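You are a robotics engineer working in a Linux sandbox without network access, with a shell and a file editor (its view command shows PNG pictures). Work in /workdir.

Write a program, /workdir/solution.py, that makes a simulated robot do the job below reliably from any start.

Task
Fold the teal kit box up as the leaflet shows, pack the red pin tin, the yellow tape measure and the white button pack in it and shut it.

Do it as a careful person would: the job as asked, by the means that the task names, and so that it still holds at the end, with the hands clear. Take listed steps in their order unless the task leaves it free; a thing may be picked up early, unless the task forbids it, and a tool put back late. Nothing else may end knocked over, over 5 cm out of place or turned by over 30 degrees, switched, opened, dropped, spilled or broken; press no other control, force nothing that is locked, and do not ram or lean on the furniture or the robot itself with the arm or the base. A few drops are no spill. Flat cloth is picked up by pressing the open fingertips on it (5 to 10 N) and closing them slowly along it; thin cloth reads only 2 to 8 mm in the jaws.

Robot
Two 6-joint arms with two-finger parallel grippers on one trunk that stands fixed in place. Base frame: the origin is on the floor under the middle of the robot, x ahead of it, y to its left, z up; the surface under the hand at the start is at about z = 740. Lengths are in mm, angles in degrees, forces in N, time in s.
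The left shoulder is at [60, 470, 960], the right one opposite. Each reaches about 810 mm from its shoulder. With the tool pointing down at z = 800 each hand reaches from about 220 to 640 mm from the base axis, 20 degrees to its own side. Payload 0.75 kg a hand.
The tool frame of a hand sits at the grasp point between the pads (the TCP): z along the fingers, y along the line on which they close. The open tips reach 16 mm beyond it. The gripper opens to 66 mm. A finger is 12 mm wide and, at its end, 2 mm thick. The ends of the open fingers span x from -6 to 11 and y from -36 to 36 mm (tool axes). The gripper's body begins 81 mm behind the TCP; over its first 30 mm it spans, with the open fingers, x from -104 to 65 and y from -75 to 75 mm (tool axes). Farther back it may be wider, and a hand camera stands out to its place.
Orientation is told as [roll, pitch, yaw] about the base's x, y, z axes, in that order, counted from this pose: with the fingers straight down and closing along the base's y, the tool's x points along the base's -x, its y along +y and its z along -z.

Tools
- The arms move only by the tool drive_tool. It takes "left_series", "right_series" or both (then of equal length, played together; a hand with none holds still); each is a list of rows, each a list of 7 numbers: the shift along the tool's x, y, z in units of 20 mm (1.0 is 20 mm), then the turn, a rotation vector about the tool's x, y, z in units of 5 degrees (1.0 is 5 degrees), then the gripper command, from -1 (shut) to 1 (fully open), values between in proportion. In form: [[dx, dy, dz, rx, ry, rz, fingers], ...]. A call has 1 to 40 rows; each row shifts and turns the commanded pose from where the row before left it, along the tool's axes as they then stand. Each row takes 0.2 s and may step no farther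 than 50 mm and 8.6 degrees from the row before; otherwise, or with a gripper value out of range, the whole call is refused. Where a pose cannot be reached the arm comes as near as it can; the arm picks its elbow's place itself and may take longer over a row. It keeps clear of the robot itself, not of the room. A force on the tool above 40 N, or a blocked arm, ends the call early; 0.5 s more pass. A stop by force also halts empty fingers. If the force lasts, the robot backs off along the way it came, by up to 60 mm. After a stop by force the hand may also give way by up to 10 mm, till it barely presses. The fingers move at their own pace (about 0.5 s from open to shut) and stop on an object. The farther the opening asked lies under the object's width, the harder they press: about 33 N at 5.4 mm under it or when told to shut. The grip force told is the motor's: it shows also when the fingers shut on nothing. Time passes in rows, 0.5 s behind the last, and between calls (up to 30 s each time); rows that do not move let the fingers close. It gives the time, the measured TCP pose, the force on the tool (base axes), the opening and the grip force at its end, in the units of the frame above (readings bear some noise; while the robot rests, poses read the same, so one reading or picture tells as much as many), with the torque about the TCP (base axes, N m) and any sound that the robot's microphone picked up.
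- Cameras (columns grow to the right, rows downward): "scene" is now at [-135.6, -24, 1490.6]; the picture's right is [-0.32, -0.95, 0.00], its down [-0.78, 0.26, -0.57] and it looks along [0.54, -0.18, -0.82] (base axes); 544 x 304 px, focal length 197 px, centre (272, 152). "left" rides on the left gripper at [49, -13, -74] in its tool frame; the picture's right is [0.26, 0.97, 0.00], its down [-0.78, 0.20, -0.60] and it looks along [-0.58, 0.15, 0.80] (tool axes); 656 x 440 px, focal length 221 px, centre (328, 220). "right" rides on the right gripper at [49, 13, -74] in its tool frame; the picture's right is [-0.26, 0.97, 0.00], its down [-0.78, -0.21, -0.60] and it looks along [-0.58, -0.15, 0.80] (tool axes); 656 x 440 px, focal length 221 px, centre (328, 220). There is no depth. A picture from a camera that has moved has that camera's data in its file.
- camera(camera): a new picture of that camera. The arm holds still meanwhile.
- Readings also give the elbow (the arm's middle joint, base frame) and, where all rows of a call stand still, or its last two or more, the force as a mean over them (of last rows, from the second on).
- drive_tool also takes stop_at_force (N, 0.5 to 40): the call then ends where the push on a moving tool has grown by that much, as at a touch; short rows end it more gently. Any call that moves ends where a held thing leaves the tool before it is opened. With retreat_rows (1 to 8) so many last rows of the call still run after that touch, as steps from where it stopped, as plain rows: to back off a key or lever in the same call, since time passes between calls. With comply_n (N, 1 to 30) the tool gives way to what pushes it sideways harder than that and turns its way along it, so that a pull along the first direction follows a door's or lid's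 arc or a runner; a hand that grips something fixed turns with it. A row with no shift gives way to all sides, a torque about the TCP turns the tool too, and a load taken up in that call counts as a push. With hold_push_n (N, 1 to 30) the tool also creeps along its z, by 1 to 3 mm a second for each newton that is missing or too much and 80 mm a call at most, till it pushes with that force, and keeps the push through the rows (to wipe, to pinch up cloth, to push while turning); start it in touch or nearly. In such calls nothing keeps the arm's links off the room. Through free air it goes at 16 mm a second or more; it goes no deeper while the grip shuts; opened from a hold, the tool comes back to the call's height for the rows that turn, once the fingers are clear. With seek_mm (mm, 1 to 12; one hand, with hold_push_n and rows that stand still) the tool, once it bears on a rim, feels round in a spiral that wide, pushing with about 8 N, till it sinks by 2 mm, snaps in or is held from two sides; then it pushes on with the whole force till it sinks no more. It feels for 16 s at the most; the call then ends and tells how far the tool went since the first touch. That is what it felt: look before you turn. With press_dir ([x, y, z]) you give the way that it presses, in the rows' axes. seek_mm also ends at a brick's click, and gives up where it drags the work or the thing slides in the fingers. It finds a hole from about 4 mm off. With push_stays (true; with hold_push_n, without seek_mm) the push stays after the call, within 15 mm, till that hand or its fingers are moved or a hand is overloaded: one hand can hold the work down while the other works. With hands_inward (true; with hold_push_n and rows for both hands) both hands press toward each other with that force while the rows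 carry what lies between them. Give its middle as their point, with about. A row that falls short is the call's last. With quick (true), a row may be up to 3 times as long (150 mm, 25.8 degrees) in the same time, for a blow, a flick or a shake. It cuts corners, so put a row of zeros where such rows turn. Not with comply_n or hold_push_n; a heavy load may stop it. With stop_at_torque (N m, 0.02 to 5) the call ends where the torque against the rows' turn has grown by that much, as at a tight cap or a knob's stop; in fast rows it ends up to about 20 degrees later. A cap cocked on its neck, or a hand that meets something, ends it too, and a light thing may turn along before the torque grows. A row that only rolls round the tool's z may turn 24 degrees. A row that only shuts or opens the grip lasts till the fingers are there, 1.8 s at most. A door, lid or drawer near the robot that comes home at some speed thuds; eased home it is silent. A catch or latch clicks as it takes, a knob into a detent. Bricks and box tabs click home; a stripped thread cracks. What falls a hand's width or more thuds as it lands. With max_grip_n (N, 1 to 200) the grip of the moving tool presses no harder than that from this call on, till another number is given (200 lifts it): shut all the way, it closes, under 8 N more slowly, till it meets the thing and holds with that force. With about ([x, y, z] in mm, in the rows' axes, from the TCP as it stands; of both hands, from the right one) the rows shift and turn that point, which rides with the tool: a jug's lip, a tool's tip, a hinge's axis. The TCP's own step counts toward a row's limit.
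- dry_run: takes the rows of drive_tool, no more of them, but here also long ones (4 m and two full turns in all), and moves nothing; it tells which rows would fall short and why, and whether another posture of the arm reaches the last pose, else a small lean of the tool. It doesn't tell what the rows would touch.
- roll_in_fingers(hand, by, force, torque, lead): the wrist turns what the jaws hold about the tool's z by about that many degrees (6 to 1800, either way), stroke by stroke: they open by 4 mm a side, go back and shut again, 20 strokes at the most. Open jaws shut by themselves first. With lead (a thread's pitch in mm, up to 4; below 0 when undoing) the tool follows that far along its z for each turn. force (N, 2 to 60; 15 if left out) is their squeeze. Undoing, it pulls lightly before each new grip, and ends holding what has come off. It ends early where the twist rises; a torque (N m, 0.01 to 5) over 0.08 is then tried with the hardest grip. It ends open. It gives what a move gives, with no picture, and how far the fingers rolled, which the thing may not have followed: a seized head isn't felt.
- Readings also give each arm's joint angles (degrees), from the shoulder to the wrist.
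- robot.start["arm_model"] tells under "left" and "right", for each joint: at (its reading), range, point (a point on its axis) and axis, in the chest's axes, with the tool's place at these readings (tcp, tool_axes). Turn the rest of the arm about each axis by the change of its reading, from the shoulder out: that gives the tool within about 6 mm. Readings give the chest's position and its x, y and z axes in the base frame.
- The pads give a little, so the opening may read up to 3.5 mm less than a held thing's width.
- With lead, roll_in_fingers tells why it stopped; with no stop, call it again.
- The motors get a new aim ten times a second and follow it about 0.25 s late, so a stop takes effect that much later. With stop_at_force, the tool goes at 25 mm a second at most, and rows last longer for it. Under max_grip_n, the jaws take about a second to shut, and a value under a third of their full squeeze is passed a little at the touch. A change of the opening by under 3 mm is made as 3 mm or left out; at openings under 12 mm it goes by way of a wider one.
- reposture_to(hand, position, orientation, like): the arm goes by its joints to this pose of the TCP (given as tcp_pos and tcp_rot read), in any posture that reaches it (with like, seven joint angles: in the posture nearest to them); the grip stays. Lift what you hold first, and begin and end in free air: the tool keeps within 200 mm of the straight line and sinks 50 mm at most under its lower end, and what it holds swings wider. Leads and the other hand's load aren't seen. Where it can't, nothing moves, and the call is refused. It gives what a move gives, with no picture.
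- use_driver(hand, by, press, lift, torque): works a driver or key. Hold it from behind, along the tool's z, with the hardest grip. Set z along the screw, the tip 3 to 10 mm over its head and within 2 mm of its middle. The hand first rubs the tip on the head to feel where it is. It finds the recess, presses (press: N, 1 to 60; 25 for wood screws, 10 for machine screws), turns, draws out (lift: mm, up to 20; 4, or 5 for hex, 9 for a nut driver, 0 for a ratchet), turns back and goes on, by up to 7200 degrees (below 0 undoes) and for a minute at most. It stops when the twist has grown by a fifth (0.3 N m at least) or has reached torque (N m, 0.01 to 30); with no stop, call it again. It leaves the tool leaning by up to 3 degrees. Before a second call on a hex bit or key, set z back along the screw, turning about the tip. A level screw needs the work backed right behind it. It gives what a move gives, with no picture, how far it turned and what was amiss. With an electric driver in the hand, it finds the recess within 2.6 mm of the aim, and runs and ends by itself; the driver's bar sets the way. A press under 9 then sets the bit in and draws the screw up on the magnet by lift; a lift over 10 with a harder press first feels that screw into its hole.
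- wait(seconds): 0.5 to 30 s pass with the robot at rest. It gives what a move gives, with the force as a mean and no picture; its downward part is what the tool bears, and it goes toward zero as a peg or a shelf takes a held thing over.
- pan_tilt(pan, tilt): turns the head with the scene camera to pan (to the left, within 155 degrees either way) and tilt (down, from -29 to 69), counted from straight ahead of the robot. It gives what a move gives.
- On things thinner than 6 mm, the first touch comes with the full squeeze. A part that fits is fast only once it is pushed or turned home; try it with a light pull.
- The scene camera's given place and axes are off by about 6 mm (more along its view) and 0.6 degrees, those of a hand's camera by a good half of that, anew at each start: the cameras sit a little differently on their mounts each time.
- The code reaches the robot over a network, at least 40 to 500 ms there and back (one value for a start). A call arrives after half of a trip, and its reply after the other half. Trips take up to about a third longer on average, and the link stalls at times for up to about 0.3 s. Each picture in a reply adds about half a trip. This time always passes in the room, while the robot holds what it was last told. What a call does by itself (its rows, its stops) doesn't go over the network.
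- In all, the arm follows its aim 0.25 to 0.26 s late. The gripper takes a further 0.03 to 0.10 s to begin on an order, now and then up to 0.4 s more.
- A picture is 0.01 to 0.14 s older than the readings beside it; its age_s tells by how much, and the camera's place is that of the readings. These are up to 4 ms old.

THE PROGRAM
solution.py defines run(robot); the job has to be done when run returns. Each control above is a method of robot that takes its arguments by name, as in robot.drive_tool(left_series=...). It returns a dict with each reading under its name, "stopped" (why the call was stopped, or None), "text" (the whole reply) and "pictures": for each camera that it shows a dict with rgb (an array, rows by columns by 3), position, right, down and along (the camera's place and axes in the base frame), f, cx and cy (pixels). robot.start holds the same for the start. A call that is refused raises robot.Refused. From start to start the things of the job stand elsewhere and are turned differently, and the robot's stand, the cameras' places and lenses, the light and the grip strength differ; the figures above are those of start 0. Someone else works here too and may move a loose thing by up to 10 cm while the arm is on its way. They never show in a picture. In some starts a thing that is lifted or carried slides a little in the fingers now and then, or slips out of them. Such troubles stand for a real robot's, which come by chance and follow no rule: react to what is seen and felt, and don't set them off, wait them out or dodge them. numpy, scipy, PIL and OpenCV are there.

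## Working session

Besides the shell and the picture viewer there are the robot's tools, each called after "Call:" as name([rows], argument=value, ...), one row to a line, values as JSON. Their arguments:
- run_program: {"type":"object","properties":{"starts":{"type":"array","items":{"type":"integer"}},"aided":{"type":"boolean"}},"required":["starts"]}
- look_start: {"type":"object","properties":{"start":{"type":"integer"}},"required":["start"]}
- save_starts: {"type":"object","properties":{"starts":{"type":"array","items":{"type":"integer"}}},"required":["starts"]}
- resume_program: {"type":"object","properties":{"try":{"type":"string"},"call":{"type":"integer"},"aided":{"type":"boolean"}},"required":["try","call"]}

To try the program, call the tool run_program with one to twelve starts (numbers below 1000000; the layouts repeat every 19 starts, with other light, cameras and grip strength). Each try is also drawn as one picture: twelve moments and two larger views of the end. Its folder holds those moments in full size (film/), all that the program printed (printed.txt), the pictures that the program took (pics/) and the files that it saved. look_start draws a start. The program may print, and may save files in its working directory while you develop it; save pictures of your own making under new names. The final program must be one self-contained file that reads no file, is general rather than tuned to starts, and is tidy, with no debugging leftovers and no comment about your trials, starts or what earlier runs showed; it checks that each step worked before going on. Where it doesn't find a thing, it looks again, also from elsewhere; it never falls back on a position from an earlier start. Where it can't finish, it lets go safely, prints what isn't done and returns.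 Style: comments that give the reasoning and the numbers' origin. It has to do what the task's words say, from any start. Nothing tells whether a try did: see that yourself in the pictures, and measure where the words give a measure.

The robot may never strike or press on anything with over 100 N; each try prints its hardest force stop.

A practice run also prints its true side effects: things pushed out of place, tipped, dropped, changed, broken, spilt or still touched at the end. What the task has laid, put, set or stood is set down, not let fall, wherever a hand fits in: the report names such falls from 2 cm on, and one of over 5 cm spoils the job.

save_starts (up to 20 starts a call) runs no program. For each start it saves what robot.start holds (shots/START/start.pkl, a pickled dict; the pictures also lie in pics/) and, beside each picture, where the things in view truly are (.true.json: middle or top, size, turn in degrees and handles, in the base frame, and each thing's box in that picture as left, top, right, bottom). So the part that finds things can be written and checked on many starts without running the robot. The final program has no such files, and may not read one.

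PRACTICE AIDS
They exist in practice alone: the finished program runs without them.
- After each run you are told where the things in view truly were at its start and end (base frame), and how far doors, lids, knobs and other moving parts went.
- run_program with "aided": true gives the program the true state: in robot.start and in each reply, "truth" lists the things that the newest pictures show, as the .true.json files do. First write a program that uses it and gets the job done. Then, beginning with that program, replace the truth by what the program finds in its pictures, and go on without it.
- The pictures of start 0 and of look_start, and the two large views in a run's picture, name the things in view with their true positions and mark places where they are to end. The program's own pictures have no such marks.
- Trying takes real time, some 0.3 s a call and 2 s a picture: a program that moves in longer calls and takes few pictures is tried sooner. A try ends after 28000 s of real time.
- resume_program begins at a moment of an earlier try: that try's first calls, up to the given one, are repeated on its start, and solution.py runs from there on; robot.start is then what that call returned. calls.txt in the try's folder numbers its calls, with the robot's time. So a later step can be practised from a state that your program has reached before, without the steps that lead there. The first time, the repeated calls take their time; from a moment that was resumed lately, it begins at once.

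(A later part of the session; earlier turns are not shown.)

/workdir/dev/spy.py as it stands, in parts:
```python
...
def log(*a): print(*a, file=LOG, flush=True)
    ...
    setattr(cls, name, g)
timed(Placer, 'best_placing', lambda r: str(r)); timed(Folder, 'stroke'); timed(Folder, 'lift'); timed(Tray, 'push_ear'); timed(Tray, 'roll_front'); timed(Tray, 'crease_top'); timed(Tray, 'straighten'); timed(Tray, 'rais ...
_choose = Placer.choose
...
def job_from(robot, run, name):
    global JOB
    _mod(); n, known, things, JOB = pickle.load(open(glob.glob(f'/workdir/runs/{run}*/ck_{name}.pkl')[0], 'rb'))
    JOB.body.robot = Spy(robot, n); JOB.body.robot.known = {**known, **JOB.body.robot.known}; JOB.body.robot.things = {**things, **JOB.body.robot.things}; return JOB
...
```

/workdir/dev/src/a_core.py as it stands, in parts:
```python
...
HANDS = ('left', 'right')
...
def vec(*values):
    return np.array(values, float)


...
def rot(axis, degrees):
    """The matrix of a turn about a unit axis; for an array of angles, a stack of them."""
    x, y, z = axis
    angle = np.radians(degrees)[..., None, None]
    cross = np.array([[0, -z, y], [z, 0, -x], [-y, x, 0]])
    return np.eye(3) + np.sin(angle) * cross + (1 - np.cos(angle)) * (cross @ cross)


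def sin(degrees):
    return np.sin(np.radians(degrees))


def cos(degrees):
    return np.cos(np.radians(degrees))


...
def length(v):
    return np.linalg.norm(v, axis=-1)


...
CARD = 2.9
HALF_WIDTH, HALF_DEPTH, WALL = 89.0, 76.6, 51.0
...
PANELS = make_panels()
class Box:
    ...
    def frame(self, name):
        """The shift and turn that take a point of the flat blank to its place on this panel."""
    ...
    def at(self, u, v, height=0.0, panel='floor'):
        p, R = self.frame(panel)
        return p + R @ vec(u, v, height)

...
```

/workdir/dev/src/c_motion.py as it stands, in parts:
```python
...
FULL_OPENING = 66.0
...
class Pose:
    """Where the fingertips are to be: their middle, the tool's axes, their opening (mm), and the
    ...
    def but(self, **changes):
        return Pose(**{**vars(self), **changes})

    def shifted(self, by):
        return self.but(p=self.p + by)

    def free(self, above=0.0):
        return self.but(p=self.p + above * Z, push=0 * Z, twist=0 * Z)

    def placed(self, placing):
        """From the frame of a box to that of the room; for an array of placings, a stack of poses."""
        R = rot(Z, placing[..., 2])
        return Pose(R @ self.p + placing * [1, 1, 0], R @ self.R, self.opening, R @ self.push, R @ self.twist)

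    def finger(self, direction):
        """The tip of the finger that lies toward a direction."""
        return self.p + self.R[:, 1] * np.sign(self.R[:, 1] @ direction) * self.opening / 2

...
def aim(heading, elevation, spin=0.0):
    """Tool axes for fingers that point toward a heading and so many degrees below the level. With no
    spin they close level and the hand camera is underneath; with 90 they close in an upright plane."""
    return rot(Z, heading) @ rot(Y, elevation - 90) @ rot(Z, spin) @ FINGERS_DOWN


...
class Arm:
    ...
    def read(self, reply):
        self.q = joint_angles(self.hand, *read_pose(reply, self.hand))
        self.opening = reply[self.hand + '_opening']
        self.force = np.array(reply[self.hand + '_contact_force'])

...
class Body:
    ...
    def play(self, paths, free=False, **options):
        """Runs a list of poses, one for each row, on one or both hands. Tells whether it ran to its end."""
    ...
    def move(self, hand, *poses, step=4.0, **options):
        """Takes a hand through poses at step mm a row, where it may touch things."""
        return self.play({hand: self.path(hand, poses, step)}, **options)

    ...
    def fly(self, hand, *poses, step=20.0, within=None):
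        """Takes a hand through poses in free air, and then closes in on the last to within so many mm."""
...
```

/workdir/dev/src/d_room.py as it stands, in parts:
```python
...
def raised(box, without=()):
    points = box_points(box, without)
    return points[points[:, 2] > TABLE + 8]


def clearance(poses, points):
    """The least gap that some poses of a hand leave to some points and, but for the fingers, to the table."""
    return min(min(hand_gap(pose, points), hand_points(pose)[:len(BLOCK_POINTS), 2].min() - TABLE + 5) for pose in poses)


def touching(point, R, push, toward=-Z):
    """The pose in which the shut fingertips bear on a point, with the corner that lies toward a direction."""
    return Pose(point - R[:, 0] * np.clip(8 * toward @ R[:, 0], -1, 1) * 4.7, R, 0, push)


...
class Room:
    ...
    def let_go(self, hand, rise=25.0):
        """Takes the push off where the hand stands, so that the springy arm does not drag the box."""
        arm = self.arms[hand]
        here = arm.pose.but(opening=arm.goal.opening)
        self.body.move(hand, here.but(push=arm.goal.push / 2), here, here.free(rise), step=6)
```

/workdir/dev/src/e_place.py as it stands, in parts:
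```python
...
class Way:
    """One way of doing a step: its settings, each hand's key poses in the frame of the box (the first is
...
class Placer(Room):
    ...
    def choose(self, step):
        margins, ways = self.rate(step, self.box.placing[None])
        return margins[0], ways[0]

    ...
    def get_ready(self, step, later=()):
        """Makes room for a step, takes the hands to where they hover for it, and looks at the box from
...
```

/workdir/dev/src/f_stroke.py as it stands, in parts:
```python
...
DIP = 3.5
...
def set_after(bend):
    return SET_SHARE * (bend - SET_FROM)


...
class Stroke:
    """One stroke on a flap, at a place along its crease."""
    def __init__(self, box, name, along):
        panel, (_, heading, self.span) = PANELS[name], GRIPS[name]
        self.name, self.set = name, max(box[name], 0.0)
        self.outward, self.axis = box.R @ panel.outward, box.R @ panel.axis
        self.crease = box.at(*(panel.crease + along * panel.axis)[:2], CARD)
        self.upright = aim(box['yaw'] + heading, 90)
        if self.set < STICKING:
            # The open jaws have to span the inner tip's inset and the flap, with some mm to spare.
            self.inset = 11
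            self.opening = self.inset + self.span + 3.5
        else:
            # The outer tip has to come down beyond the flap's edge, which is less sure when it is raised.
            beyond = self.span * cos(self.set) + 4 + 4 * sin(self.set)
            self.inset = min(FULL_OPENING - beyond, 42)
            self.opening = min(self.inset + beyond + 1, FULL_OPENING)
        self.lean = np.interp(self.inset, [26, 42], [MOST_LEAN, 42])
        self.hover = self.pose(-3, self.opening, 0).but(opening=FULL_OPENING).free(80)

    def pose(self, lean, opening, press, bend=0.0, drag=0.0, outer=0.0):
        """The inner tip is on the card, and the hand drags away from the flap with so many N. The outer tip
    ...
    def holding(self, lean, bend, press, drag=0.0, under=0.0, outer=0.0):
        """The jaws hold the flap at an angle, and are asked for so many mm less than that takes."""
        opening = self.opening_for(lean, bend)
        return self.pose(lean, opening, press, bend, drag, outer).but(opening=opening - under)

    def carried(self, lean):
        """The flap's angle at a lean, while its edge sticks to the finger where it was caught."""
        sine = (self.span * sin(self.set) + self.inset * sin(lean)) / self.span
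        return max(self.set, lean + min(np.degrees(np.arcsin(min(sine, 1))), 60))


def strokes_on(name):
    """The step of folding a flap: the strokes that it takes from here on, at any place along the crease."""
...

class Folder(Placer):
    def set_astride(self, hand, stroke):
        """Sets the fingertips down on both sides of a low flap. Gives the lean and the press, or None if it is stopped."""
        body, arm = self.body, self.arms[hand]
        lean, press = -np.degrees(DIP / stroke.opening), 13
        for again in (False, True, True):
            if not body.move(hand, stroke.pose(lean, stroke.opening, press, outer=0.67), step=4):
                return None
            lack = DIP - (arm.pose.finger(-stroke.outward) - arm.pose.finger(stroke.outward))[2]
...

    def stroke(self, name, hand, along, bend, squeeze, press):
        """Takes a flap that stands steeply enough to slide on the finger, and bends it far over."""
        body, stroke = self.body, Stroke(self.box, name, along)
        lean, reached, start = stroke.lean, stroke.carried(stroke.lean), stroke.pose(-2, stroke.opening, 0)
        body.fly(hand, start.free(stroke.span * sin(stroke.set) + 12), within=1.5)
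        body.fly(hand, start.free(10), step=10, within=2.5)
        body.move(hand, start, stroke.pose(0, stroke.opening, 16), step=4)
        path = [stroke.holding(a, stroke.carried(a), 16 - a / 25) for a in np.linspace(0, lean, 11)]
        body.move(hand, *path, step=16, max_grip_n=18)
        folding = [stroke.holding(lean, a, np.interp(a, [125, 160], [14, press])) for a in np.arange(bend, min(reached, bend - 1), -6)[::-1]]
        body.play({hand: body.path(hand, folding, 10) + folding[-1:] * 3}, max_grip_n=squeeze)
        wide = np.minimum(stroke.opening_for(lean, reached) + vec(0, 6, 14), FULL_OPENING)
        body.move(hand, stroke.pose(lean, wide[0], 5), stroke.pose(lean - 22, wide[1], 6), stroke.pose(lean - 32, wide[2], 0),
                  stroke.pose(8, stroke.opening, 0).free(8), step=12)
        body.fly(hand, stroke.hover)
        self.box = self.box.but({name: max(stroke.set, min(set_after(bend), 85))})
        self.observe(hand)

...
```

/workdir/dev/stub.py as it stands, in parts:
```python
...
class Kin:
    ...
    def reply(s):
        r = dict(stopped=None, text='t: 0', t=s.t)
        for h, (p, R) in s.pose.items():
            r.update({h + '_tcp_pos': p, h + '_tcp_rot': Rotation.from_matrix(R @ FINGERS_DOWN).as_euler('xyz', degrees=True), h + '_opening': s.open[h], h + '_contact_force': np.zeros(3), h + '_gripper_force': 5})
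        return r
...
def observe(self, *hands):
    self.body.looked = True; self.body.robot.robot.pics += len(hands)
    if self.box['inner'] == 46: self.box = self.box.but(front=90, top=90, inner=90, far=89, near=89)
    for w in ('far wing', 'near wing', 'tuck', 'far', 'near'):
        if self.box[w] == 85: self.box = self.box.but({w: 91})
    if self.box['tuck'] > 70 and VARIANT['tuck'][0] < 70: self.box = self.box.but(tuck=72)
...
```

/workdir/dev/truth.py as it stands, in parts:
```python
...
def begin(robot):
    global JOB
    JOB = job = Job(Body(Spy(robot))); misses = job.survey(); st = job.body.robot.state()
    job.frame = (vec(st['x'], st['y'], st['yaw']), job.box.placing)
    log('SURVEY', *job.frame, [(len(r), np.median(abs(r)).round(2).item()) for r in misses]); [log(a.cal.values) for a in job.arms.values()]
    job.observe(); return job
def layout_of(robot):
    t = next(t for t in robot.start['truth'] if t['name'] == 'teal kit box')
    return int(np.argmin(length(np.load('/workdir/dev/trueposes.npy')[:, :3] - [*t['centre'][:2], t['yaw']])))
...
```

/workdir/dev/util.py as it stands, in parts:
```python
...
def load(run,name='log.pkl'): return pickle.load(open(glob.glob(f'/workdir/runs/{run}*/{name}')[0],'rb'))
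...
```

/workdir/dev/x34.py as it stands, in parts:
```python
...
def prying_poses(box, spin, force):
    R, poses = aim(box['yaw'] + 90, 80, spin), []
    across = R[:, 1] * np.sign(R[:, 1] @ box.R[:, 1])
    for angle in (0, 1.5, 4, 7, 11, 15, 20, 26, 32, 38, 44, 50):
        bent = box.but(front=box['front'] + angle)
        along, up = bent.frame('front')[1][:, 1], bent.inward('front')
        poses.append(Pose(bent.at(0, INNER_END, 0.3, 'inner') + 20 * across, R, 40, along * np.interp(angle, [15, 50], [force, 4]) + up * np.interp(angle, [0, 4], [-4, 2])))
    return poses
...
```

```bash
cd /workdir/dev; for s in 144 138 145 149; do ./lg 044_start$s 170 | grep -E "^>lift|astride -|lean_over|let_go|tilt" | cut -c1-150 | head -48; echo; done
```

```text
>lift far wing left -205
 astride -3.5 13 lack -0.2
 astride -3.2 18.8 lack -0.02
 35 lean_over l [101 205 3] e[0.1 0.2 0.5] F[12 -3 16] o51 g7 | Fw=3.5
 36 lean_over l [85 204 19] e[-3.8 -0.9 -2.5] F[5 -3 19] o37 g0 | x=455 y=83 yaw=9 Fw=5.5
 37 let_go l [85 200 31] e[-0.8 -3.8 -0.1] F[4 -3 -7] o36 g0 | x=456 y=79 z=744 tilt=1 ba=2 li=2
 38 lift l [102 206 79] e[-0.2 0.8 -1.9] F[-9 4 1] o66 g0 | x=438 y=80 yaw=8 z=742 tilt=0 ba=-0.3 li=0.2
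>lift tuck left 0
 astride -3.4 13 lack -0.19
 astride -3.2 19.0 lack -0.05
 46 lean_over l [-1 285 3] e[-0.7 -3. 0.2] F[-2 9 21] o50 g13 | y=77 yaw=7 tu=1.6
 47 lean_over l [-1 271 22] e[-1.2 -5.4 0.2] F[0 8 20] o46 g4 | x=441 y=74 yaw=8 tu=59.3
 astride -3.4 13 lack -0.24
 50 lean_over l [-1 279 3] e[-1.3 -5.6 0.4] F[-3 7 22] o39 g9 | y=70
 51 lean_over l [-1 270 19] e[-1. -2.8 1.3] F[1 10 22] o34 g4 | x=435 tu=81.6
 53 let_go l [-7 292 17] e[-3.1 2.4 -0.6] F[1 0 -4] o66 g0 | y=71 yaw=8
>lift near wing left 205
 astride -3.5 13 lack 0.42
 astride -4.0 16.9 lack 0.09
 64 lean_over l [-102 206 3] e[-1.8 1.3 0.8] F[-10 6 26] o48 g10 | x=437 Nw=1.7
 65 lean_over l [-90 206 19] e[-0.7 1.4 -2.7] F[-7 -2 16] o36 g0 | x=436 yaw=7 Nw=11.6
 66 let_go l [-90 207 27] e[-0.2 0.9 -3.4] F[5 -3 -6] o38 g0 | x=435 z=745 tilt=1
 67 lift l [-100 206 82] e[2.2 1.3 0.8] F[4 -5 -2] o66 g0 | x=420 y=72 yaw=12 z=893 tilt=62 N=1.2 ba=-1.8 li=-3.5
 -> 68 x=419 y=72 yaw=12 z=893 tilt=63 N=1.2 Nf=1.1 Nw=11.6 ba=-1.8 li=-3.5 Fw=5.5 tu=43.9
 69 go l [-109 58 80] e[1.9 3. -1.2] F[-2 6 0] o66 g0 | x=410 y=-79 yaw=15 z=895 tilt=69 li=-1.5
 -> 70 x=410 y=-79 yaw=15 z=895 tilt=69 N=1.2 Nf=1.1 Nw=11.6 ba=-1.3 li=-1.5 Fw=5.5 tu=43.8
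 71 go l [1 196 71] e[-0.4 0.1 -2.4] F[1 -2 0] o45 g0 | x=515 y=-18 yaw=49 z=913 tilt=60
 72 go r [-44 -18 71] e[-1.1 -2.3 -2.3] F[-3 -2 1] o0 g26 | x=507 y=-23 yaw=42 z=896 tilt=49 li=-3.8
 -> 75 x=507 y=-23 yaw=42 z=896 tilt=49 N=1.1 Nf=1 Nw=11.6 ba=-1.9 li=-3.8 Fw=5.5 tu=43.8
 76 go l [-1 195 74] e[-2.4 -1. 0.1] F[0 7 1] o0 g27 | x=568 y=65 yaw=70 z=904 tilt=50
 77 go r [-46 -102 66] e[-2.2 -1.4 -7.7] F[-12 1 1] o0 g26 | x=569 tilt=49
 -> 80 x=569 y=65 yaw=70 z=904 tilt=49 N=1.1 Nf=1 Nw=11.6 ba=-2 li=-2.8 Fw=5.5 tu=43.8

>lift far left 0
 astride -3.1 13 lack 0.15
 astride -3.3 20.0 lack 0.15
 38 lean_over l [108 1 2] e[-1.6 0.6 -0.6] F[13 -4 15] o59 g7 | x=400 F=2.5
 39 lean_over l [87 0 20] e[-9.4 0.3 -4.6] F[4 -2 17] o44 g0 | x=395 y=145 F=0
 40 let_go l [85 -2 35] e[-1.8 -2.7 2.8] F[5 -4 -5] o46 g0 | x=392 y=143 z=742 Ff=1.2
>lift far wing left -205
 astride -3.5 13 lack 0.24
 astride -3.8 20.0 lack 0.24
 49 lean_over l [97 204 2] e[-3.7 -0.5 -0.1] F[11 -1 16] o50 g5 | x=389 Fw=2.4
 50 lean_over l [89 204 14] e[0. 0. 0.] F[4 1 10] o38 g0 | x=388 Fw=1.1
 51 let_go l [73 202 14] e[-15.5 -1.7 -12.2] F[4 -1 -2] o40 g0 | x=380 y=141 yaw=-5
>lift tuck left 0
 astride -3.4 13 lack 0.17
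 astride -3.6 16.3 lack 0.17
 62 lean_over l [0 290 3] e[-0.2 1.7 0.6] F[1 4 13] o49 g9 | tu=2
 63 lean_over l [-7 274 21] e[-6.6 -1.9 -1.4] F[2 8 21] o41 g5 | x=380 y=131 yaw=-1 tu=53.2
 astride -3.4 13 lack 0.61
 66 lean_over l [-2 282 3] e[-1.5 -2.2 0.7] F[-1 3 9] o39 g6 | y=132 yaw=-2 tu=21
 67 lean_over l [-3 271 19] e[-3.3 -1.8 1.1] F[2 9 23] o36 g6 | y=129 yaw=-1 tu=73.7
 69 let_go l [-5 290 17] e[-3.9 -0.4 -0.9] F[3 -1 -4] o66 g0 | 
>lift near wing left 205
 astride -3.5 13 lack 0.08
 astride -3.6 13.0 lack -0.05
 79 lean_over l [-101 204 4] e[-0.7 -0.9 1.1] F[-11 3 24] o50 g8 | x=380 Nw=2.9
 80 lean_over l [-91 205 21] e[-1.7 0.1 -0.4] F[-7 -4 26] o45 g6 | Nw=60.9
 astride -3.5 13 lack 0.3
 83 lean_over l [-106 204 3] e[0. 0. 0.] F[0 0 6] o53 g1 | 
 84 let_go l [-89 201 21] e[17.4 -2.6 6.] F[-2 0 -4] o53 g0 | x=382 y=125 yaw=-2 z=744 tilt=1
 85 lift l [-84 204 90] e[18. -1. 8.9] F[-1 -1 -4] o66 g0 | z=742 tilt=0
>lift near left 55
 astride -3.1 13 lack -0.02
 astride -3.0 20.0 lack -0.0
 95 lean_over l [-108 54 3] e[0.8 -0.7 0.4] F[-9 2 24] o57 g7 | x=384 z=741 N=1.7
 96 lean_over l [-91 58 21] e[5.1 3.3 -3.9] F[-7 -2 17] o43 g0 | x=387 y=127 yaw=-3 N=6.5
 97 let_go l [-92 58 31] e[-1. -0.7 -1.9] F[5 -4 -4] o46 g0 | z=742
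>lift far left 0
 astride -3.1 13 lack -0.25
 astride -2.7 18.8 lack 0.39
 107 lean_over l [110 1 2] e[0.5 0.6 -0.7] F[11 -6 17] o61 g6 | yaw=-2 F=3
 108 lean_over l [91 0 21] e[-5.7 0.2 -3.9] F[6 -5 17] o44 g0 | x=384 F=0.2
 109 let_go l [88 1 28] e[-2. 1.2 -4.5] F[3 -4 -6] o44 g0 | x=382 yaw=-1 z=746 tilt=2 ba=-1.3
 110 lift l [110 1 79] e[-1. 1. -1.9] F[-11 8 -1] o66 g0 | x=370 y=130 yaw=-3 z=742 tilt=0 ba=-0.1
>lift far wing left -205
 astride -3.5 13 lack 0.14
 astride -3.7 20.0 lack 0.14
 119 lean_over l [99 205 3] e[-2. -0.3 0.1] F[10 -2 16] o49 g5 | x=369 yaw=-2 Fw=3.5
 120 lean_over l [85 203 17] e[-4.2 -1.9 -4.2] F[3 -2 17] o35 g0 | x=370 y=129 Fw=6.3

>lift far left 0
 astride -3.1 13 lack 0.27
 astride -3.4 20.0 lack 0.24
 38 lean_over l [104 0 1] e[-5.5 0.3 -1.6] F[9 -5 16] o60 g7 | x=375 y=89 z=741 F=2.2
 39 lean_over l [85 0 21] e[-11.5 -0.1 -4.] F[5 -4 20] o46 g0 | x=371 y=86 yaw=18 F=0.2
 40 let_go l [83 -5 36] e[-1.3 -5.1 3.6] F[2 -6 -5] o44 g0 | x=372 y=80 z=742
>lift far wing left -205
 astride -3.5 13 lack 0.24
 astride -3.8 20.0 lack 0.13
 52 lean_over l [100 205 2] e[-0.5 -0.3 -0.1] F[8 -4 12] o50 g7 | x=371 y=81 Fw=2.8
 53 lean_over l [85 204 18] e[-4.3 -1. -3.3] F[1 -3 13] o38 g0 | x=372 Fw=1.7
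 54 let_go l [86 197 34] e[0.8 -7.2 3.9] F[2 -3 -6] o36 g0 | x=373 y=75 z=745 tilt=2 fr=1 ba=2 li=2
 55 lift l [102 206 81] e[-0.1 0.7 -0.3] F[-4 3 2] o66 g0 | x=358 y=73 yaw=16 z=742 tilt=0 ba=-0.1 li=0.1
>lift tuck left 0
 astride -3.4 13 lack -0.45
 astride -2.8 19.2 lack 0.09
 67 lean_over l [0 288 4] e[-0.3 -0.1 0.8] F[-1 6 20] o52 g9 | y=74 tu=3.3
 68 lean_over l [1 278 22] e[1. 1.9 0.3] F[-2 9 17] o44 g4 | x=359 y=73 yaw=17 tu=61.1
 astride -3.4 13 lack 0.4
 72 lean_over l [1 294 3] e[0. 0. 0.] F[-1 1 2] o54 g1 | y=69
 73 let_go l [2 297 16] e[1.6 2.7 1.5] F[0 -1 -4] o54 g0 | 
>lift far left 0
 astride -3.1 13 lack 0.13
 astride -3.2 20.0 lack 0.11
 84 lean_over l [104 2 1] e[-5.5 2.4 -1.4] F[9 -5 15] o60 g6 | x=352 y=68 z=741 F=2.2
 85 lean_over l [82 2 20] e[-14.2 2.4 -5.1] F[7 -7 20] o44 g0 | x=347 y=65 yaw=18 F=0
 86 let_go l [79 4 32] e[-2.7 1.5 0.8] F[1 -5 -5] o44 g0 | x=340 y=63 yaw=19 z=742
>lift far left 0
 astride -3.1 13 lack 0.42
 astride -3.6 20.0 lack 0.2
 93 lean_over l [110 1 2] e[0.6 0.7 -0.6] F[4 -2 16] o59 g9 | x=339 y=64 z=741 F=3.1
 94 lean_over l [90 3 20] e[-6.5 2.9 -4.8] F[6 -6 20] o44 g0 | x=333 y=63 yaw=20
 95 let_go l [89 4 31] e[-0.4 0.7 -1.] F[2 -5 -5] o44 g0 | z=748 tilt=3 ba=-1.5
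 96 lift l [110 -1 81] e[-0.7 -0.9 0.2] F[-6 9 0] o66 g0 | x=323 y=60 z=742 tilt=0 ba=-0.1

>lift far wing left -205
 astride -3.5 13 lack -0.06
 astride -3.4 20.0 lack 0.02
 38 lean_over l [100 205 3] e[-1.1 -0.4 0.3] F[10 0 14] o50 g8 | x=384 z=742 Fw=2.7
 39 lean_over l [84 203 18] e[-5. -1.8 -3.3] F[2 0 16] o37 g0 | x=385 y=116 yaw=-3 Fw=7
 40 let_go l [85 199 34] e[0.7 -3.8 3.5] F[4 -1 -6] o38 g0 | y=112 z=744 tilt=1 ba=2 li=2
 41 lift l [89 201 51] e[0. 0. 0.] F[0 -1 -4] o66 g0 | x=370 y=117 yaw=-4 z=742 tilt=0 ba=-0.2 li=0.2
>lift tuck left 0
 astride -3.4 13 lack -0.05
 astride -3.4 18.3 lack -0.16
 50 lean_over l [0 288 3] e[-0.4 -0.1 -0.1] F[1 5 9] o47 g5 | x=367 y=114 tu=1.6
 51 lean_over l [-1 275 19] e[-0.9 -1.7 -3.1] F[-2 6 12] o38 g0 | x=368 y=113 tu=6.5
 52 let_go l [7 276 34] e[8. 1.5 3.2] F[5 -3 -5] o39 g0 | x=370 y=112 yaw=-5
>lift near wing left 240
 astride -3.5 13 lack 0.13
 astride -3.7 20.0 lack 0.15
 62 lean_over l [-103 241 3] e[-1.9 0.8 -0.1] F[-11 0 23] o51 g7 | Nw=3.5
 63 lean_over l [-89 241 22] e[-0. 1.4 0.2] F[-12 -1 18] o45 g4 | y=111 Nw=63.7
 astride -3.5 13 lack 0.59
 66 lean_over l [-96 240 2] e[1.5 0.1 -0.2] F[-5 -1 19] o40 g11 | x=374 y=110 Nw=30.3
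 67 lean_over l [-85 241 17] e[0.7 0.8 0.3] F[-10 -1 16] o33 g5 | Nw=90.8
 69 let_go l [-109 241 18] e[-2. 1. 0.7] F[0 1 -4] o66 g0 | y=110 yaw=-5
>lift far left 0
 astride -3.1 13 lack -0.3
 astride -2.7 20.0 lack -0.33
 82 lean_over l [108 1 3] e[-0.9 1.1 -0.2] F[10 -4 16] o60 g8 | x=375 z=741 F=2.4
 83 lean_over l [86 2 21] e[-10.1 2.4 -3.5] F[6 -6 15] o45 g0 | x=367 y=111 yaw=-4
 84 let_go l [82 6 33] e[-4. 3.4 -0.1] F[4 -4 -5] o44 g0 | x=362 y=115 z=742
>lift far wing left -205
 astride -3.5 13 lack 0.04
 94 lean_over l [99 204 3] e[-1.6 -0.9 -0.1] F[10 -1 16] o49 g6 | x=360 y=114 Fw=9.7
 95 lean_over l [87 205 20] e[-1.1 -0.4 -1.] F[7 0 17] o40 g5 | y=111 yaw=-2 Fw=60
 astride -3.5 13 lack 0.06
 98 lean_over l [89 205 2] e[-7.4 -0.4 -0.3] F[3 1 22] o37 g9 | x=354 yaw=-2 Fw=26.8
 99 lean_over l [82 203 17] e[-2.8 -1.5 1.1] F[0 0 23] o34 g5 | Fw=80
 101 let_go l [98 202 17] e[-4. -0.7 -0.8] F[6 -2 -4] o66 g0 | x=351 y=113 yaw=-2
>lift tuck left 0
 astride -3.4 13 lack -0.32
 111 lean_over l [1 281 3] e[0.8 -6.7 -0.] F[-2 6 9] o48 g11 | x=348 y=104 yaw=-3 tu=8.9
 112 lean_over l [3 262 23] e[2.8 -13.4 1.6] F[-3 3 3] o35 g0 | x=350 y=101 tu=10.2
 113 let_go l [9 261 43] e[6.3 -1.4 8.4] F[3 -4 -5] o35 g0 | 
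>lift far left 0
 astride -3.1 13 lack -0.17
 astride -2.8 20.0 lack 0.14
 125 lean_over l [110 0 3] e[1.4 0.3 -0.] F[10 -3 16] o58 g9 | yaw=-2 z=741 F=4.9
 126 lean_over l [101 2 24] e[4.8 1.5 -0.5] F[4 -5 18] o47 g7 | x=346 y=100 yaw=-1 F=56.5
 astride -3.1 13 lack 0.29
 129 lean_over l [104 2 3] e[-0.8 2.1 -0.2] F[7 -1 19] o48 g6 | y=102 z=741
```

```bash
cd /workdir/dev; grep -n -i -B2 -A22 "def pry" old/g_tray_039.py | cut -c1-220 | head -90; cat src/h_lid.py src/i_pack.py
```

```text
70-
71-
72:def prying_poses(box, force):
73-    """The lower finger scrapes along the table to the rim of the flat flap and bears on it endwise, so hard
74-    that friction lifts the rim as the hand rises. One of the creases then gives, and the rim stays off the table."""
75-    poses = [on_flap(box, 80, -1, bent.at(0, INNER_END, 0.3, 'inner'), 40, bent.frame('inner')[1] @ vec(0, share * force, up))
76-             for bent, share, up in [(box, 1, -4)] + beyond(box, [
77-                 (1, 1, 1, 1, 0), (2.5, 3, 2.5, 1, 1.5), (4, 6, 5, 1, 2), (5, 10, 9, 1, 2.7), (6, 15, 13, 1, 3.5), (7, 22, 16, 0.8, 3)])]
78-    return [poses[0].free().shifted(-5 * box.R[:, 1]), *poses]
79-
80-
81-def wedging_poses(box):
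82-    """The lower finger goes under the raised rim like a wedge, lifts the flap, and slides down it to the front wall."""
83-    poses = []
84-    for front, depth, push in ((0, 6, (3, -2)), (7, 8, (3.5, 1.5)), (18, 14, (3, 1.5)), (30, 22, (3, 1))):
85-        bent = box.but(front=box['front'] + front, top=box['top'] + min(front, 7), inner=box['inner'] + min(front, 6))
86-        if not poses or bent['front'] < WEDGE - 8:
87-            rim, slope = bent.at(0, INNER_END, 0, 'inner'), max(front_angle(bent), WEDGE)
88-            tip = rim + box.R @ vec(0, cos(slope), -sin(slope)) * min(depth, (rim[2] - TABLE - 1.4) / sin(WEDGE))
89-            poses.append(on_flap(box, WEDGE, -1, tip, 44, box.R @ vec(0, *push)))
90-    bent = box.but(front=WEDGE)
91-    poses += [on_flap(box, WEDGE, -1, bent.at(0, v, 0, panel), 44, bent.frame('front')[1] @ vec(0, 1.5, 3))
92-              for v, panel in ((INNER_CREASE - 8, 'inner'), (TOP_CREASE + 4, 'front'))]
93-    return [poses[0].free().shifted(-8 * box.R[:, 1]), *poses]
94-
--
167-            raise Failed(f'the {name} does not stay folded')
168-
169:    def pry_front(self, force):
170-        body, poses = self.body, prying_poses(self.box, force)
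171-        body.fly('right', poses[0].free(10), within=1.5)
172-        body.move('right', poses[0], poses[0].but(push=-4 * Z), poses[1].but(push=3 * self.box.R[:, 1] - 4 * Z), poses[1], step=3)
173-        body.move('right', *poses[2:], step=5)
174-        body.move('right', poses[-1].free(), poses[-1].free(15).shifted(-15 * self.box.R[:, 1]), step=8)
175-        self.box = self.box.but(top=self.box['top'] + 7, inner=self.box['inner'] + 7)
176-
177-    def crease_top(self, steepest):
178-        body, box = self.body, self.box
179-        wedging, creasing = wedging_poses(box), creasing_poses(box, steepest)
180-        body.fly('right', wedging[0].free(40).shifted(-10 * box.R[:, 1]), wedging[0].free(8), step=14, within=2)
181-        body.move('right', wedging[0].but(push=-3 * Z), wedging[1], step=3)
182-        body.follow('right', wedging[2:] + wedging[-1:], every=2, limit=(8, 6))
183-        body.follow('right', [creasing[0].but(opening=13)] * 2, limit=(8, 6), max_grip_n=200)
184-        body.play({'right': [creasing[0].shifted(self.arms['right'].ahead)] * 3})
185-        body.follow('right', creasing[1:], every=VARIANT['every'], limit=(8, 6), step=8)
186-        body.move('right', clamping_pose(box, 0, steepest, -3, 100), max_grip_n=10)
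187-        body.move('right', *[clamping_pose(box, front, steepest, 3.5, 0) for front in (18, 36, 55)], step=8)
188-        loose = clamping_pose(box, 40, steepest - 12, 0, 0).but(opening=50)
189-        body.move('right', loose, loose.shifted(-70 * loose.R[:, 2]), step=12)
190-        self.box = box.but(front=24, top=50, inner=10)
191-


# ---------------------------------------------------------------------------------------------
# The back wall and the lid.
# ---------------------------------------------------------------------------------------------
LIFTED = 58.0


def made_up(box):
    """The box as it will be once its front is locked and the lid's flaps are folded."""
    return box.but({name: max(box[name], 88) for name in ('far', 'near', 'front', 'top', 'inner', 'far wing', 'near wing')},
                   tuck=max(box['tuck'], 70))


def lifting_pose(box, wing, back, opening):
    """The left hand on a wing, by which it lifts the lid. It pulls outward as well, so that the lid's own crease stays straight."""
    bent, s = box.but(back=back), np.sign(PANELS[wing].outward[0])
    R = aim(box['yaw'] - 90, 62 + back + box['lid'])
    pull = (1.8 * bent.inward('back') + 2.5 * bent.frame('back')[1][:, 1]) * (back > box['back'])
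    return Pose(bent.at(s * (WING_CREASE + 22), 195, CARD / 2, wing), R, opening, pull)


def lid_pose(box, back, lid, radius, force):
    """The shut left hand pushing on the lid from behind, so many mm from its crease."""
    bent = box.but(back=back, lid=lid)
    R = aim(box['yaw'] - 90, np.interp(back + lid, [40, 90, 160], [18, 32, 55]))
    return touching(bent.at(0, LID_CREASE + radius, 0, 'lid'), R, force * bent.inward('lid'), bent.inward('lid'))


def behind_lid(box, radius):
    start = lid_pose(box, box['back'], box['lid'], radius, 0)
    return [start.shifted(60 * box.R[:, 1]), start.shifted(12 * box.R[:, 1])]


def tuck_pose(box, lid, tuck):
    """The shut right hand pushing on the tuck flap from the front."""
    bent, radius = box.but(back=90, lid=lid, tuck=tuck), 29
    force = crease_moment('tuck', box['tuck'], tuck) / radius
    return touching(bent.at(0, TUCK_CREASE + radius, 0, 'tuck'), aim(box['yaw'] + 90, 36),
                    force * bent.inward('tuck'), bent.inward('tuck'))


def on_ridge(box, push):
    """The right hand lying on the top of the front wall, which a fingertip would slip off."""
    R = aim(box['yaw'] + 90, 33)
    return Pose(box.at(0, -72, WALL + CARD + 0.5) + 14 * R[:, 2] + 10.4 * R[:, 0] * np.sign(R[2, 0]), R, 0, box.R @ vec(0, *push))


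def back_step(box):
    box = made_up(box)
    rest, upright = box.but(back=max(box['back'], set_after(LIFTED))), box.but(back=92)
    pushing = [*behind_lid(rest, 122), lid_pose(box, 92, 0, 122, 2)]
    for wing in ('far wing', 'near wing'):
        lifting = [lifting_pose(box, wing, box['back'], 28).free(70)] + [lifting_pose(box, wing, a, 0) for a in (0, LIFTED)]
        for v, elevation, spin in ((20, 56, -90), (8, 64, -90), (20, 56, 0), (-5, 76, -90), (-5, 70, 0)):
            hold = holding(box, 'right', v, elevation, -14 * Z, spin)
            yield Way((wing, hold), {'left': lifting * (box['back'] < 18) + pushing, 'right': [hold.free(80), hold]},
                      clearance([hold], raised(upright)) + 4)


def shut_step(box):
    box = made_up(box).but(back=max(box['back'], 45))
    left = [*behind_lid(box, 110), lid_pose(box, 90, 0, 110, 2), lid_pose(box, 90, 90, 75, 18)]
    right = [on_ridge(box, (0, 0)).free(50), on_ridge(box, (3, -14)), tuck_pose(box, 66, 55), tuck_pose(box, 75, 100)]
    yield Way((), {'left': left, 'right': right}, AMPLE)


class Lid(Tray):
    def lift_lid(self, wing):
        body, box = self.body, self.box
        start = lifting_pose(box, wing, box['back'], 28)
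        body.fly('left', start.free(32), within=2)
        body.fly('left', start, step=10)
        body.play({'left': [start.but(opening=0)] * 6}, max_grip_n=14)
        body.follow('left', [lifting_pose(box, wing, a, 0) for a in np.linspace(box['back'], LIFTED, 9)[1:]], every=4, limit=(6, 6), step=12)
        down = [lifting_pose(box, wing, a, 0).free() for a in np.linspace(LIFTED, set_after(LIFTED), 4)]
        loose = down[-1].but(opening=30)
        body.move('left', *down, loose, loose, loose.shifted(-55 * loose.R[:, 2]), step=12)
        self.box = box.but(back=set_after(LIFTED))

    def raise_back(self, wing, hold):
        body = self.body
        self.press('right', hold.placed(self.box.placing))
        if self.box['back'] < 18:
            self.lift_lid(wing)
            self.go('left', behind_lid(self.box, 122)[0])
            self.observe('left')
        box = self.box
        if box['back'] >= 18:
            angles = np.linspace(box['back'], 92, 9)
            body.fly('left', behind_lid(box, 122)[1], within=3)
            body.follow('left', [lid_pose(box, a, box['lid'], 122, a / 50) for a in angles], every=3, step=12)
            self.box = box.but(back=set_after(92))
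            body.move('left', *[lid_pose(box, a, box['lid'], 122, 0) for a in np.linspace(92, 40, 5)],
                      behind_lid(self.box, 122)[0], step=16)
        self.let_go('right', 80)
        self.observe(*HANDS)

    def fold_back(self, later):
        for _ in range(4):
            if self.box['back'] > 38:
                return
            self.raise_back(*self.get_ready(back_step, later))
        if self.box['back'] < 30:
            raise Failed('the back wall does not stay up')

    def push_shut(self):
        body, box, V = self.body, self.box, self.box.R[:, 1]
        self.press('right', on_ridge(box, (3, -14)))
        body.fly('left', behind_lid(box, 110)[1], within=3)
        body.heard = ''
        # The back wall has to stand before the wings come down, which is from 43 degrees of the lid on.
        body.follow('left', [lid_pose(box, a, box['lid'], 110, a / 45) for a in np.linspace(box['back'], 90, 6)], every=3, step=12)
        body.follow('left', [lid_pose(box, 90, a, np.interp(a, [0, 66], [110, 75]), 3) for a in (12, 24, 35, 44, 52, 58)
                             if a > box['lid'] or a == 58], step=8)
        clear = tuck_pose(box, 66, box['tuck']).free().shifted(-22 * V)
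        self.let_go('right', 8)
        body.fly('right', self.arms['right'].goal.shifted(-45 * V), clear, step=12, within=2)
        body.follow('left', [lid_pose(box, 90, a, 75, 3.5) for a in (63, 66, 66)])
        body.look('right')
        # The left hand leans forward against the push on the tuck flap.
        last = tuck_pose(box, 66, 105)
        braced = lid_pose(box, 90, 66, 75, 5)
        body.follow('left', [braced.but(push=braced.push - 0.3 * last.push)], limit=(14, 10))
        body.follow('right', [tuck_pose(box, 66, a) for a in np.linspace(min(box['tuck'], 95), 105, 4)])
        for lid in (70, 73, 76):
            down = lid_pose(box, 90, lid, 75, 6)
            body.play({hand: body.path(hand, [pose.shifted(self.arms[hand].ahead)], 3) for hand, pose in
                       (('left', down.but(push=down.push - 0.3 * last.push)), ('right', tuck_pose(box, lid, 104)))})
        body.follow('left', [lid_pose(box, 90, 78, 75, 6)])
        body.move('right', self.arms['right'].pose.free(3).shifted(-12 * V), clear.shifted(-25 * V), step=8)
        body.look('right')
        for lid, force in ((84, 7), (90, 8), (90, 14), (90, 20)):
            body.follow('left', [lid_pose(box, 90, lid, 75, force)], limit=(10, 3))
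        self.let_go('left', 40)
        body.fly('left', self.arms['left'].goal.free(90).shifted(40 * V))
        self.box = box.but(back=90, lid=90, tuck=90)
        self.observe(*HANDS)

    def shut(self):
        for _ in range(2):
            self.get_ready(shut_step)
            self.push_shut()
            if self.box['back'] + self.box['lid'] > 170 and self.box['lid'] > 84:
                return
        raise Failed('the lid does not stay shut')


# ---------------------------------------------------------------------------------------------
# Packing.
# ---------------------------------------------------------------------------------------------
# Length, width and height (mm).
SIZES = {'red pin tin': (66, 44, 20), 'white button pack': (70, 46, 21), 'yellow tape measure': (50, 50, 19)}
# Where each may lie in the box, as (u, v, direction of its length). These leave room for the fingers
# beside it, and for the wings and the tuck flap along the walls.
SLOTS = {'red pin tin': ((-39, 25, 0), (-31, 26, 90)), 'white button pack': ((39, 25, 0), (31, 25, 90)),
         'yellow tape measure': ((0, -33, 90),)}


class Thing:
    """A thing to be packed: the middle of its underside, and the direction of its length."""

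    def __init__(self, name, foot, yaw):
        self.name, self.foot, self.yaw = name, np.array(foot, float), yaw
        self.length, self.width, self.height = SIZES[name]

    def grip(self, heading, tilt, opening, lean=0.0):
        """The hand across its width, tilted along its length and leaning sideways, the tips 4 mm over its foot."""
        R = rot(rot(Z, heading) @ X, lean) @ aim(heading, 90 - tilt)
        return Pose(self.foot + (10 + abs(lean) / 4) * Z + 6 * R[:, 2], R, opening)


class Packer(Lid):
    def best_pick(self, thing, tilt):
        """The margin and the pose with which the right hand takes a thing at a tilt."""
        turns = (0, 180) if thing.length > thing.width else (0, 45, 90, 135, 180, 225, 270, 315)
        picks = [(lean, thing.grip(thing.yaw + turn, tilt, FULL_OPENING, lean)) for lean in (0, 7, -7, 14, -14) for turn in turns]
        rated = [(min(AMPLE, *(self.margin('right', pose, False) for pose in (pick, pick.free(80)))) - abs(lean) / 2
                  - abs(self.arms['right'].joints(pick)[5]) / 100 + 1, pick) for lean, pick in picks]
        return max(rated, key=lambda pair: pair[0])

    def pack_step(self, name):
        def step(box):
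            box = made_up(box).but(back=max(box['back'], 46))
            points, thing = raised(box), self.things[name]
            for tilt in (0, 12, -12, 25, -25):
                reach, pick = self.best_pick(thing, tilt)
                for u, v, yaw in SLOTS[name]:
                    for turn in (0, 180):
                        put = Thing(name, box.at(u, v, CARD), yaw).grip(yaw + turn, tilt, thing.width + 7)
                        yield Way((pick, put), {'right': [put.free(85), put]}, min(reach, clearance([put], points) + 8))
        return step

    def pack(self, name, later):
        body, arm, step = self.body, self.arms['right'], self.pack_step(name)
        if self.choose(step)[0] < -10:
            raise Failed(f'the right hand cannot bring the {name} into the box')
        pick, put = self.choose(step)[1].settings
        self.go('right', pick.free(90))
        self.find_things()
        pick, put = self.choose(step)[1].settings
        thing, put = self.things[name], put.placed(self.box.placing)
        body.fly('right', pick.free(30), within=1.5)
        body.fly('right', pick, step=8, within=2.5)
        body.play({'right': [pick.but(opening=0)] * 8}, max_grip_n=12)
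        body.fly('right', pick.but(opening=0).free(85), step=14)
        self.go('right', put.but(opening=0).free(85))
        body.look('right')
        body.fly('right', put.but(opening=0).free(55), within=1.5)
        body.fly('right', put.but(opening=0).free(8), step=8, within=1.5)
        body.move('right', put.but(opening=0, push=-2 * Z), step=3)
        body.play({'right': [put] * 4})
        body.fly('right', put.free(20), put.free(95), step=10)
        self.observe('right')
```

```bash
cd /workdir/dev; cp src/f_stroke.py old/f_stroke_044.py; python3 - <<'EOF'
s=open('src/f_stroke.py').read()
a=s.index("class Folder(Placer):"); b=s.index("    def stroke(self, name, hand")
new='''def prying_poses(box, name, along):
    """The outer finger scrapes along the table to the rim of a flat side and bears on it endwise, so hard that
    friction lifts the rim as the hand rises. Once the crease has given, the rim slides up the finger."""
    s, axis, poses = np.sign(PANELS[name].outward[0]), box.R @ PANELS[name].axis, []
    R, half = rot(axis, -10) @ aim(box['yaw'] - 90, 90), rot(axis, -10) @ box.R[:, 0] * s * 20
    for angle, radius, endwise, across in ((0, 56, 0, 0), (0, 56, 0, -4), (0, 51, 3, -4), (0, 51, 12, -4), (1, 51, 12, 0), (4, 51, 12, 1.5), (9, 51, 12, 2.5),
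                                           (16, 51, 12, 3.5), (26, 51, 9, 3), (40, 46, 4, 2.5), (60, 38, 1, 4), (80, 34, 0, 5)):
        bent = box.but({name: box[name] + angle * (80 - box[name]) / 80})
        push = bent.frame(name)[1] @ vec(-s * endwise, 0, across)
        poses.append(Pose(bent.at(s * (HALF_WIDTH + radius), along, 0.3, name) - half, R, 40, push, np.cross(half, push)))
    return poses


def pry_step(name):
    def step(box):
        s = np.sign(PANELS[name].outward[0])
        for along in (0, 35, -35):
            poses = prying_poses(box, name, along)
            for elevation in (42, 52):
                hold = touching(box.at(-s * 30, along, CARD), aim(box['yaw'] + 90, elevation), box.R @ vec(4 * s, 0, -18))
                yield Way((along, hold), {'left': [poses[0].free(80), poses[3], poses[-1]], 'right': [hold.free(50).shifted(-45 * Y), hold]},
                          min(clearance(poses, raised(box, [name])), clearance([hold], raised(box))))
    return step


class Folder(Placer):
    def pry(self, name, along, hold):
        body, poses = self.body, prying_poses(self.box, name, along)
        self.press('right', hold.placed(self.box.placing))
        body.fly('left', poses[0].free(10 + 51 * sin(self.box[name])), within=1.5)
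        body.move('left', *poses[:4], step=3)
        body.move('left', *poses[4:9], step=4)
        body.move('left', *poses[9:], step=6)
        body.move('left', poses[-2].free(), poses[-3].free(), poses[-4].free(10), step=10)
        body.fly('left', poses[0].free(80))
        self.let_go('right', 50)
        self.box = self.box.but({name: set_after(80)})
        self.observe(*HANDS)

    def set_astride(self, hand, stroke):
        """Sets the fingertips down on both sides of a flat flap. Gives the lean and the press, or None if it is stopped."""
        body, arm = self.body, self.arms[hand]
        lean, press = -np.degrees(DIP / stroke.opening), 13
        for again in (False, True, True):
            if not body.move(hand, stroke.pose(lean, stroke.opening, press, outer=0.67), step=4):
                return None
            lack = DIP - (arm.pose.finger(-stroke.outward) - arm.pose.finger(stroke.outward))[2]
            if again and abs(lack) < 0.4:
                break
            # The force that is read includes the joints' friction, and must stay well under the robot's stop at 40 N.
            lean, press = lean - np.clip(1.3 * lack, -1.2, 1.2), np.clip(press + 29 - length(arm.force), 13, 20)
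        return lean, press

    def catch_rim(self, hand, stroke):
        """The inner tip pulls the rim against the outer finger. Gives the press that it then has, or None if it is stopped."""
        body = self.body
        if stroke.set > 8:
            lean, press = 0, 13
            body.move(hand, stroke.pose(lean, stroke.opening, press), step=4)
            catch = [stroke.holding(lean, stroke.set, press, 2, under) for under in (-2, 0, 2, 4, 6, 6, 6)]
        else:
            astride = self.set_astride(hand, stroke)
            if astride is None:
                return None
            lean, press = astride
            catch = [stroke.holding(lean + more, stroke.set, press, VARIANT['drag'], under, outer) for more, under, outer in
                     [(0, 3, 0.67)] * 3 + [(0.7, 3, 0.4), (1.5, 3, 0.15), (2.2, 8, 0), (2.6, 8, 0), (3, 8, 0)]]
        return press if body.play({hand: catch}, max_grip_n=8 if stroke.set > 8 else VARIANT['G']) else None

    def lean_over(self, hand, stroke, press):
        """The jaws squeeze the rim so hard that friction lifts it as the hand leans; hardest till a new crease has given,
        at about 20 degrees. Gives the lean that is reached and whether the rim came along."""
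        stages = [(VARIANT['G'], (1, 2.5, 5, 8, 12, 16, 20, 23)), (7, (26, 32, 38, 44, 50))]
        for squeeze, leans in stages if stroke.set < 8 else [(8, (2, 6, 12, 19, 26, 32, 38, 44, 50))]:
            path = [stroke.holding(a, stroke.carried(a), press - a / 10, 3, 7) for a in leans]
            if not self.body.play({hand: path}, max_grip_n=squeeze) or self.body.reply[hand + '_gripper_force'] < 2:
                return leans[-1], False
        return leans[-1], True

    def lift(self, name, hand, along):
        """Raises a flap from the table. Each lean leaves it higher, so the next catches its rim further up on the finger."""
        body, arm, stroke = self.body, self.arms[hand], Stroke(self.box, name, along)
        start = stroke.pose(-3, stroke.opening, 0)
        body.fly(hand, start.free(10 + stroke.span * sin(stroke.set)), within=1.5)
        body.move(hand, start, step=4)
        press = self.catch_rim(hand, stroke)
        if press:
            lean, caught = self.lean_over(hand, stroke, press)
            # A leaning fingertip bites into the card. So it stays where it is till the hand is upright again.
            stroke.crease += (arm.pose.finger(-stroke.outward) - stroke.crease + stroke.inset * stroke.outward) * [1, 1, 0]
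            body.move(hand, stroke.pose(lean * 0.6, arm.opening + 3 * caught, 6), stroke.pose(0, arm.opening + 9 * caught, 3), step=16)
            if caught:
                self.box = self.box.but({name: set_after(stroke.carried(lean))})
        self.let_go(hand, 12)
        body.fly(hand, arm.goal.but(opening=FULL_OPENING).free(8), stroke.hover)
        self.observe(hand)

'''
s=s[:a]+new+s[b:]
s=s.replace("""            self.inset = 11
            self.opening = self.inset + self.span + 3.5
""","""            self.inset = min(62 - self.span * cos(self.set), VARIANT['inset'])
            self.opening = self.inset + self.span * cos(self.set) + 3.5
""")
open('src/f_stroke.py','w').write(s)
EOF
cat > variant.py <<'EOF'
VARIANT = dict(side=(170, 200, 20), lead=3, pinch=((3, 14), (10, 22), (18, 30)), tries=1, tuck=(88, 84, 165), limit=1250, G=14, drag=3, upright=0, inset=17)
EOF
cat > r.py <<'EOF'
def run(robot):
    if robot.start['t'] > 100:
        VARIANT.update(limit=robot.start['t'] + 330, tries=1)
        return stages(job_from(robot, '043_start130', 'fold_ears'), 'lock_front', 'lock_front')
    k = layout_of(robot); VARIANT.update(limit=250, G=(14, 11)[k % 2])
    job = begin(robot)
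    try:
        for name in ('far', 'near', 'far wing', 'near wing', 'tuck') * 3:
            before = job.box[name]
            if before < 20 and name in ('far', 'near') and k in (2, 5, 16) and job.choose(pry_step(name))[0] > -3:
                job.pry(name, *job.get_ready(pry_step(name))); print('pry', name, before, '->', job.box[name])
            elif before < 33 and job.choose(strokes_on(name))[0] > -3:
                job.lift(name, *job.get_ready(strokes_on(name))); print(name, VARIANT['G'], before, '->', job.box[name])
    except Exception as e: log(traceback.format_exc()); print(repr(e))
EOF
sed -i "s/timed(Folder, 'lift');/timed(Folder, 'lift'); timed(Folder, 'pry');/" spy.py
cat stub.py; python3 -c "
import numpy as np; np.set_printoptions(suppress=True,precision=0); t=np.load('trueposes.npy'); print(np.c_[np.arange(19),t])"
```

```text
# kinematic dry run of the whole job: python3 stub.py STARTS...
import os, sys, pickle, json, glob, time
os.makedirs('/tmp/off', exist_ok=True); os.chdir('/tmp/off')
exec(open('/workdir/solution.py').read())
TP = np.load('/workdir/dev/trueposes.npy')
class Kin:
    Refused = Exception
    def __init__(s, n):
        s.start = pickle.load(open(f'/workdir/shots/{n}/start.pkl', 'rb')); s.pose = {h: read_pose(s.start, h) for h in HANDS}; s.open = {h: 66 for h in HANDS}; s.t = 0; s.pics = 0
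        s.start['truth'] = [t for f in glob.glob(f'/workdir/shots/{n}/pics/*.true.json') for t in json.load(open(f))['things']]
    def reply(s):
        r = dict(stopped=None, text='t: 0', t=s.t)
        for h, (p, R) in s.pose.items():
            r.update({h + '_tcp_pos': p, h + '_tcp_rot': Rotation.from_matrix(R @ FINGERS_DOWN).as_euler('xyz', degrees=True), h + '_opening': s.open[h], h + '_contact_force': np.zeros(3), h + '_gripper_force': 5})
        return r
    def drive_tool(s, **kw):
        for h in HANDS:
            for row in kw.get(h + '_series', []):
                p, R = s.pose[h]; s.pose[h] = (p + R @ np.array(row[:3]) * 20, R @ turn_by(np.array(row[3:6]) * 5)); s.open[h] = (row[6] + 1) * 33
                assert length(np.array(row[:3])) <= 2.5 and length(np.array(row[3:6])) <= 1.72
        s.t += 0.2 * len(kw.get('left_series', kw.get('right_series'))) + 0.7
        return s.reply()
    def camera(s, camera): s.pics += 1; return {**s.reply(), 'pictures': s.start['pictures']}
def give(self, q, pose): return _give(self, q, pose) * (np.ndim(q) > 1)
_give = Arm.give; Arm.give = give
def observe(self, *hands):
    self.body.looked = True; self.body.robot.robot.pics += len(hands)
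    if self.box['inner'] == 46: self.box = self.box.but(front=90, top=90, inner=90, far=89, near=89)
    for w in ('far wing', 'near wing', 'tuck', 'far', 'near'):
        if self.box[w] == 85: self.box = self.box.but({w: 91})
    if self.box['tuck'] > 70 and VARIANT['tuck'][0] < 70: self.box = self.box.but(tuck=72)
Room.observe = observe
_slide = Placer.slide
def slide(self, placing): self.slides.append((who(), np.round(placing).astype(int).tolist())); _slide(self, placing)
Placer.slide = slide
for n in map(int, sys.argv[1:]):
    LOG = open(f'log{n}.txt', 'w'); t0 = time.time()
    VARIANT.update(tuck=((88, 84, 165), (68, 62, 138))[n % 2])
    robot = Kin(n); JOB = job = Job(Body(Spy(robot))); job.slides = []
    for a in job.arms.values(): a.lag[:] = 0; a.learn = lambda b: None
    job.box = Box(dict(zip(('x', 'y', 'yaw'), TP[n][:3]))); job.frame = (job.box.placing,) * 2
    T = job.body.robot.things
    T.setdefault('box leaflet', dict(centre=(632, 147, 0) if n == 16 else (max(TP[n][0] + 247, 570), 140, 0), yaw=-90))
    if 'notions board' not in T: T['notions board'] = dict(centre=(vec(*T['red pin tin']['centre']) + T['white button pack']['centre']) / 2, yaw=T['red pin tin']['yaw'] - 3)
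    t = T['box leaflet']; job.leaflet = Leaflet(vec(*t['centre']) - rot(Z, t['yaw'] + 90) @ X * 96, t['yaw'] + 90)
    t = T.get('notions board'); job.board = Board(t['centre'], t['yaw'])
    for k in SIZES:
        if k not in T: T[k] = dict(centre=2 * vec(*t['centre']) - next(T[o]['centre'] for o in SIZES if o in T and o[0] != 'y') if k[0] != 'y' else t['centre'], yaw=t['yaw'], tilt=0, foot_top_z=[749, 769])
    for h in HANDS[::-1]: job.body.fly(h, job.PARK[h])
    save = lambda *a: None
    try: stages(job)
    except Exception as e: print('ERR', repr(e))
    print(n, 'foot', round(job.leaflet.foot[0]), 'calls', job.body.robot.n, 't', round(robot.t), 'pics', robot.pics, 'cpu', round(time.time() - t0), np.round(TP[n][:3]), [s[1] for s in job.slides])
[[  0. 278. 157.   0.]
 [  1. 302. 161.  16.]
 [  2. 453.  83.   5.]
 [  3. 343.  57.  18.]
 [  4. 300.   7.  26.]
 [  5. 403. 144.  -7.]
 [  6. 287.  42. -17.]
 [  7. 293.  81.  -5.]
 [  8. 341. 162.  -5.]
 [  9. 304.  22.  27.]
 [ 10. 273. 165. -20.]
 [ 11. 454.  84.   8.]
 [ 12. 381.  90.  17.]
 [ 13. 374. 157.   1.]
 [ 14. 272.  -2.   3.]
 [ 15. 285.  55.  11.]
 [ 16. 385. 117.  -4.]
 [ 17. 289.  34.   8.]
 [ 18. 282. 136. -15.]]
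```

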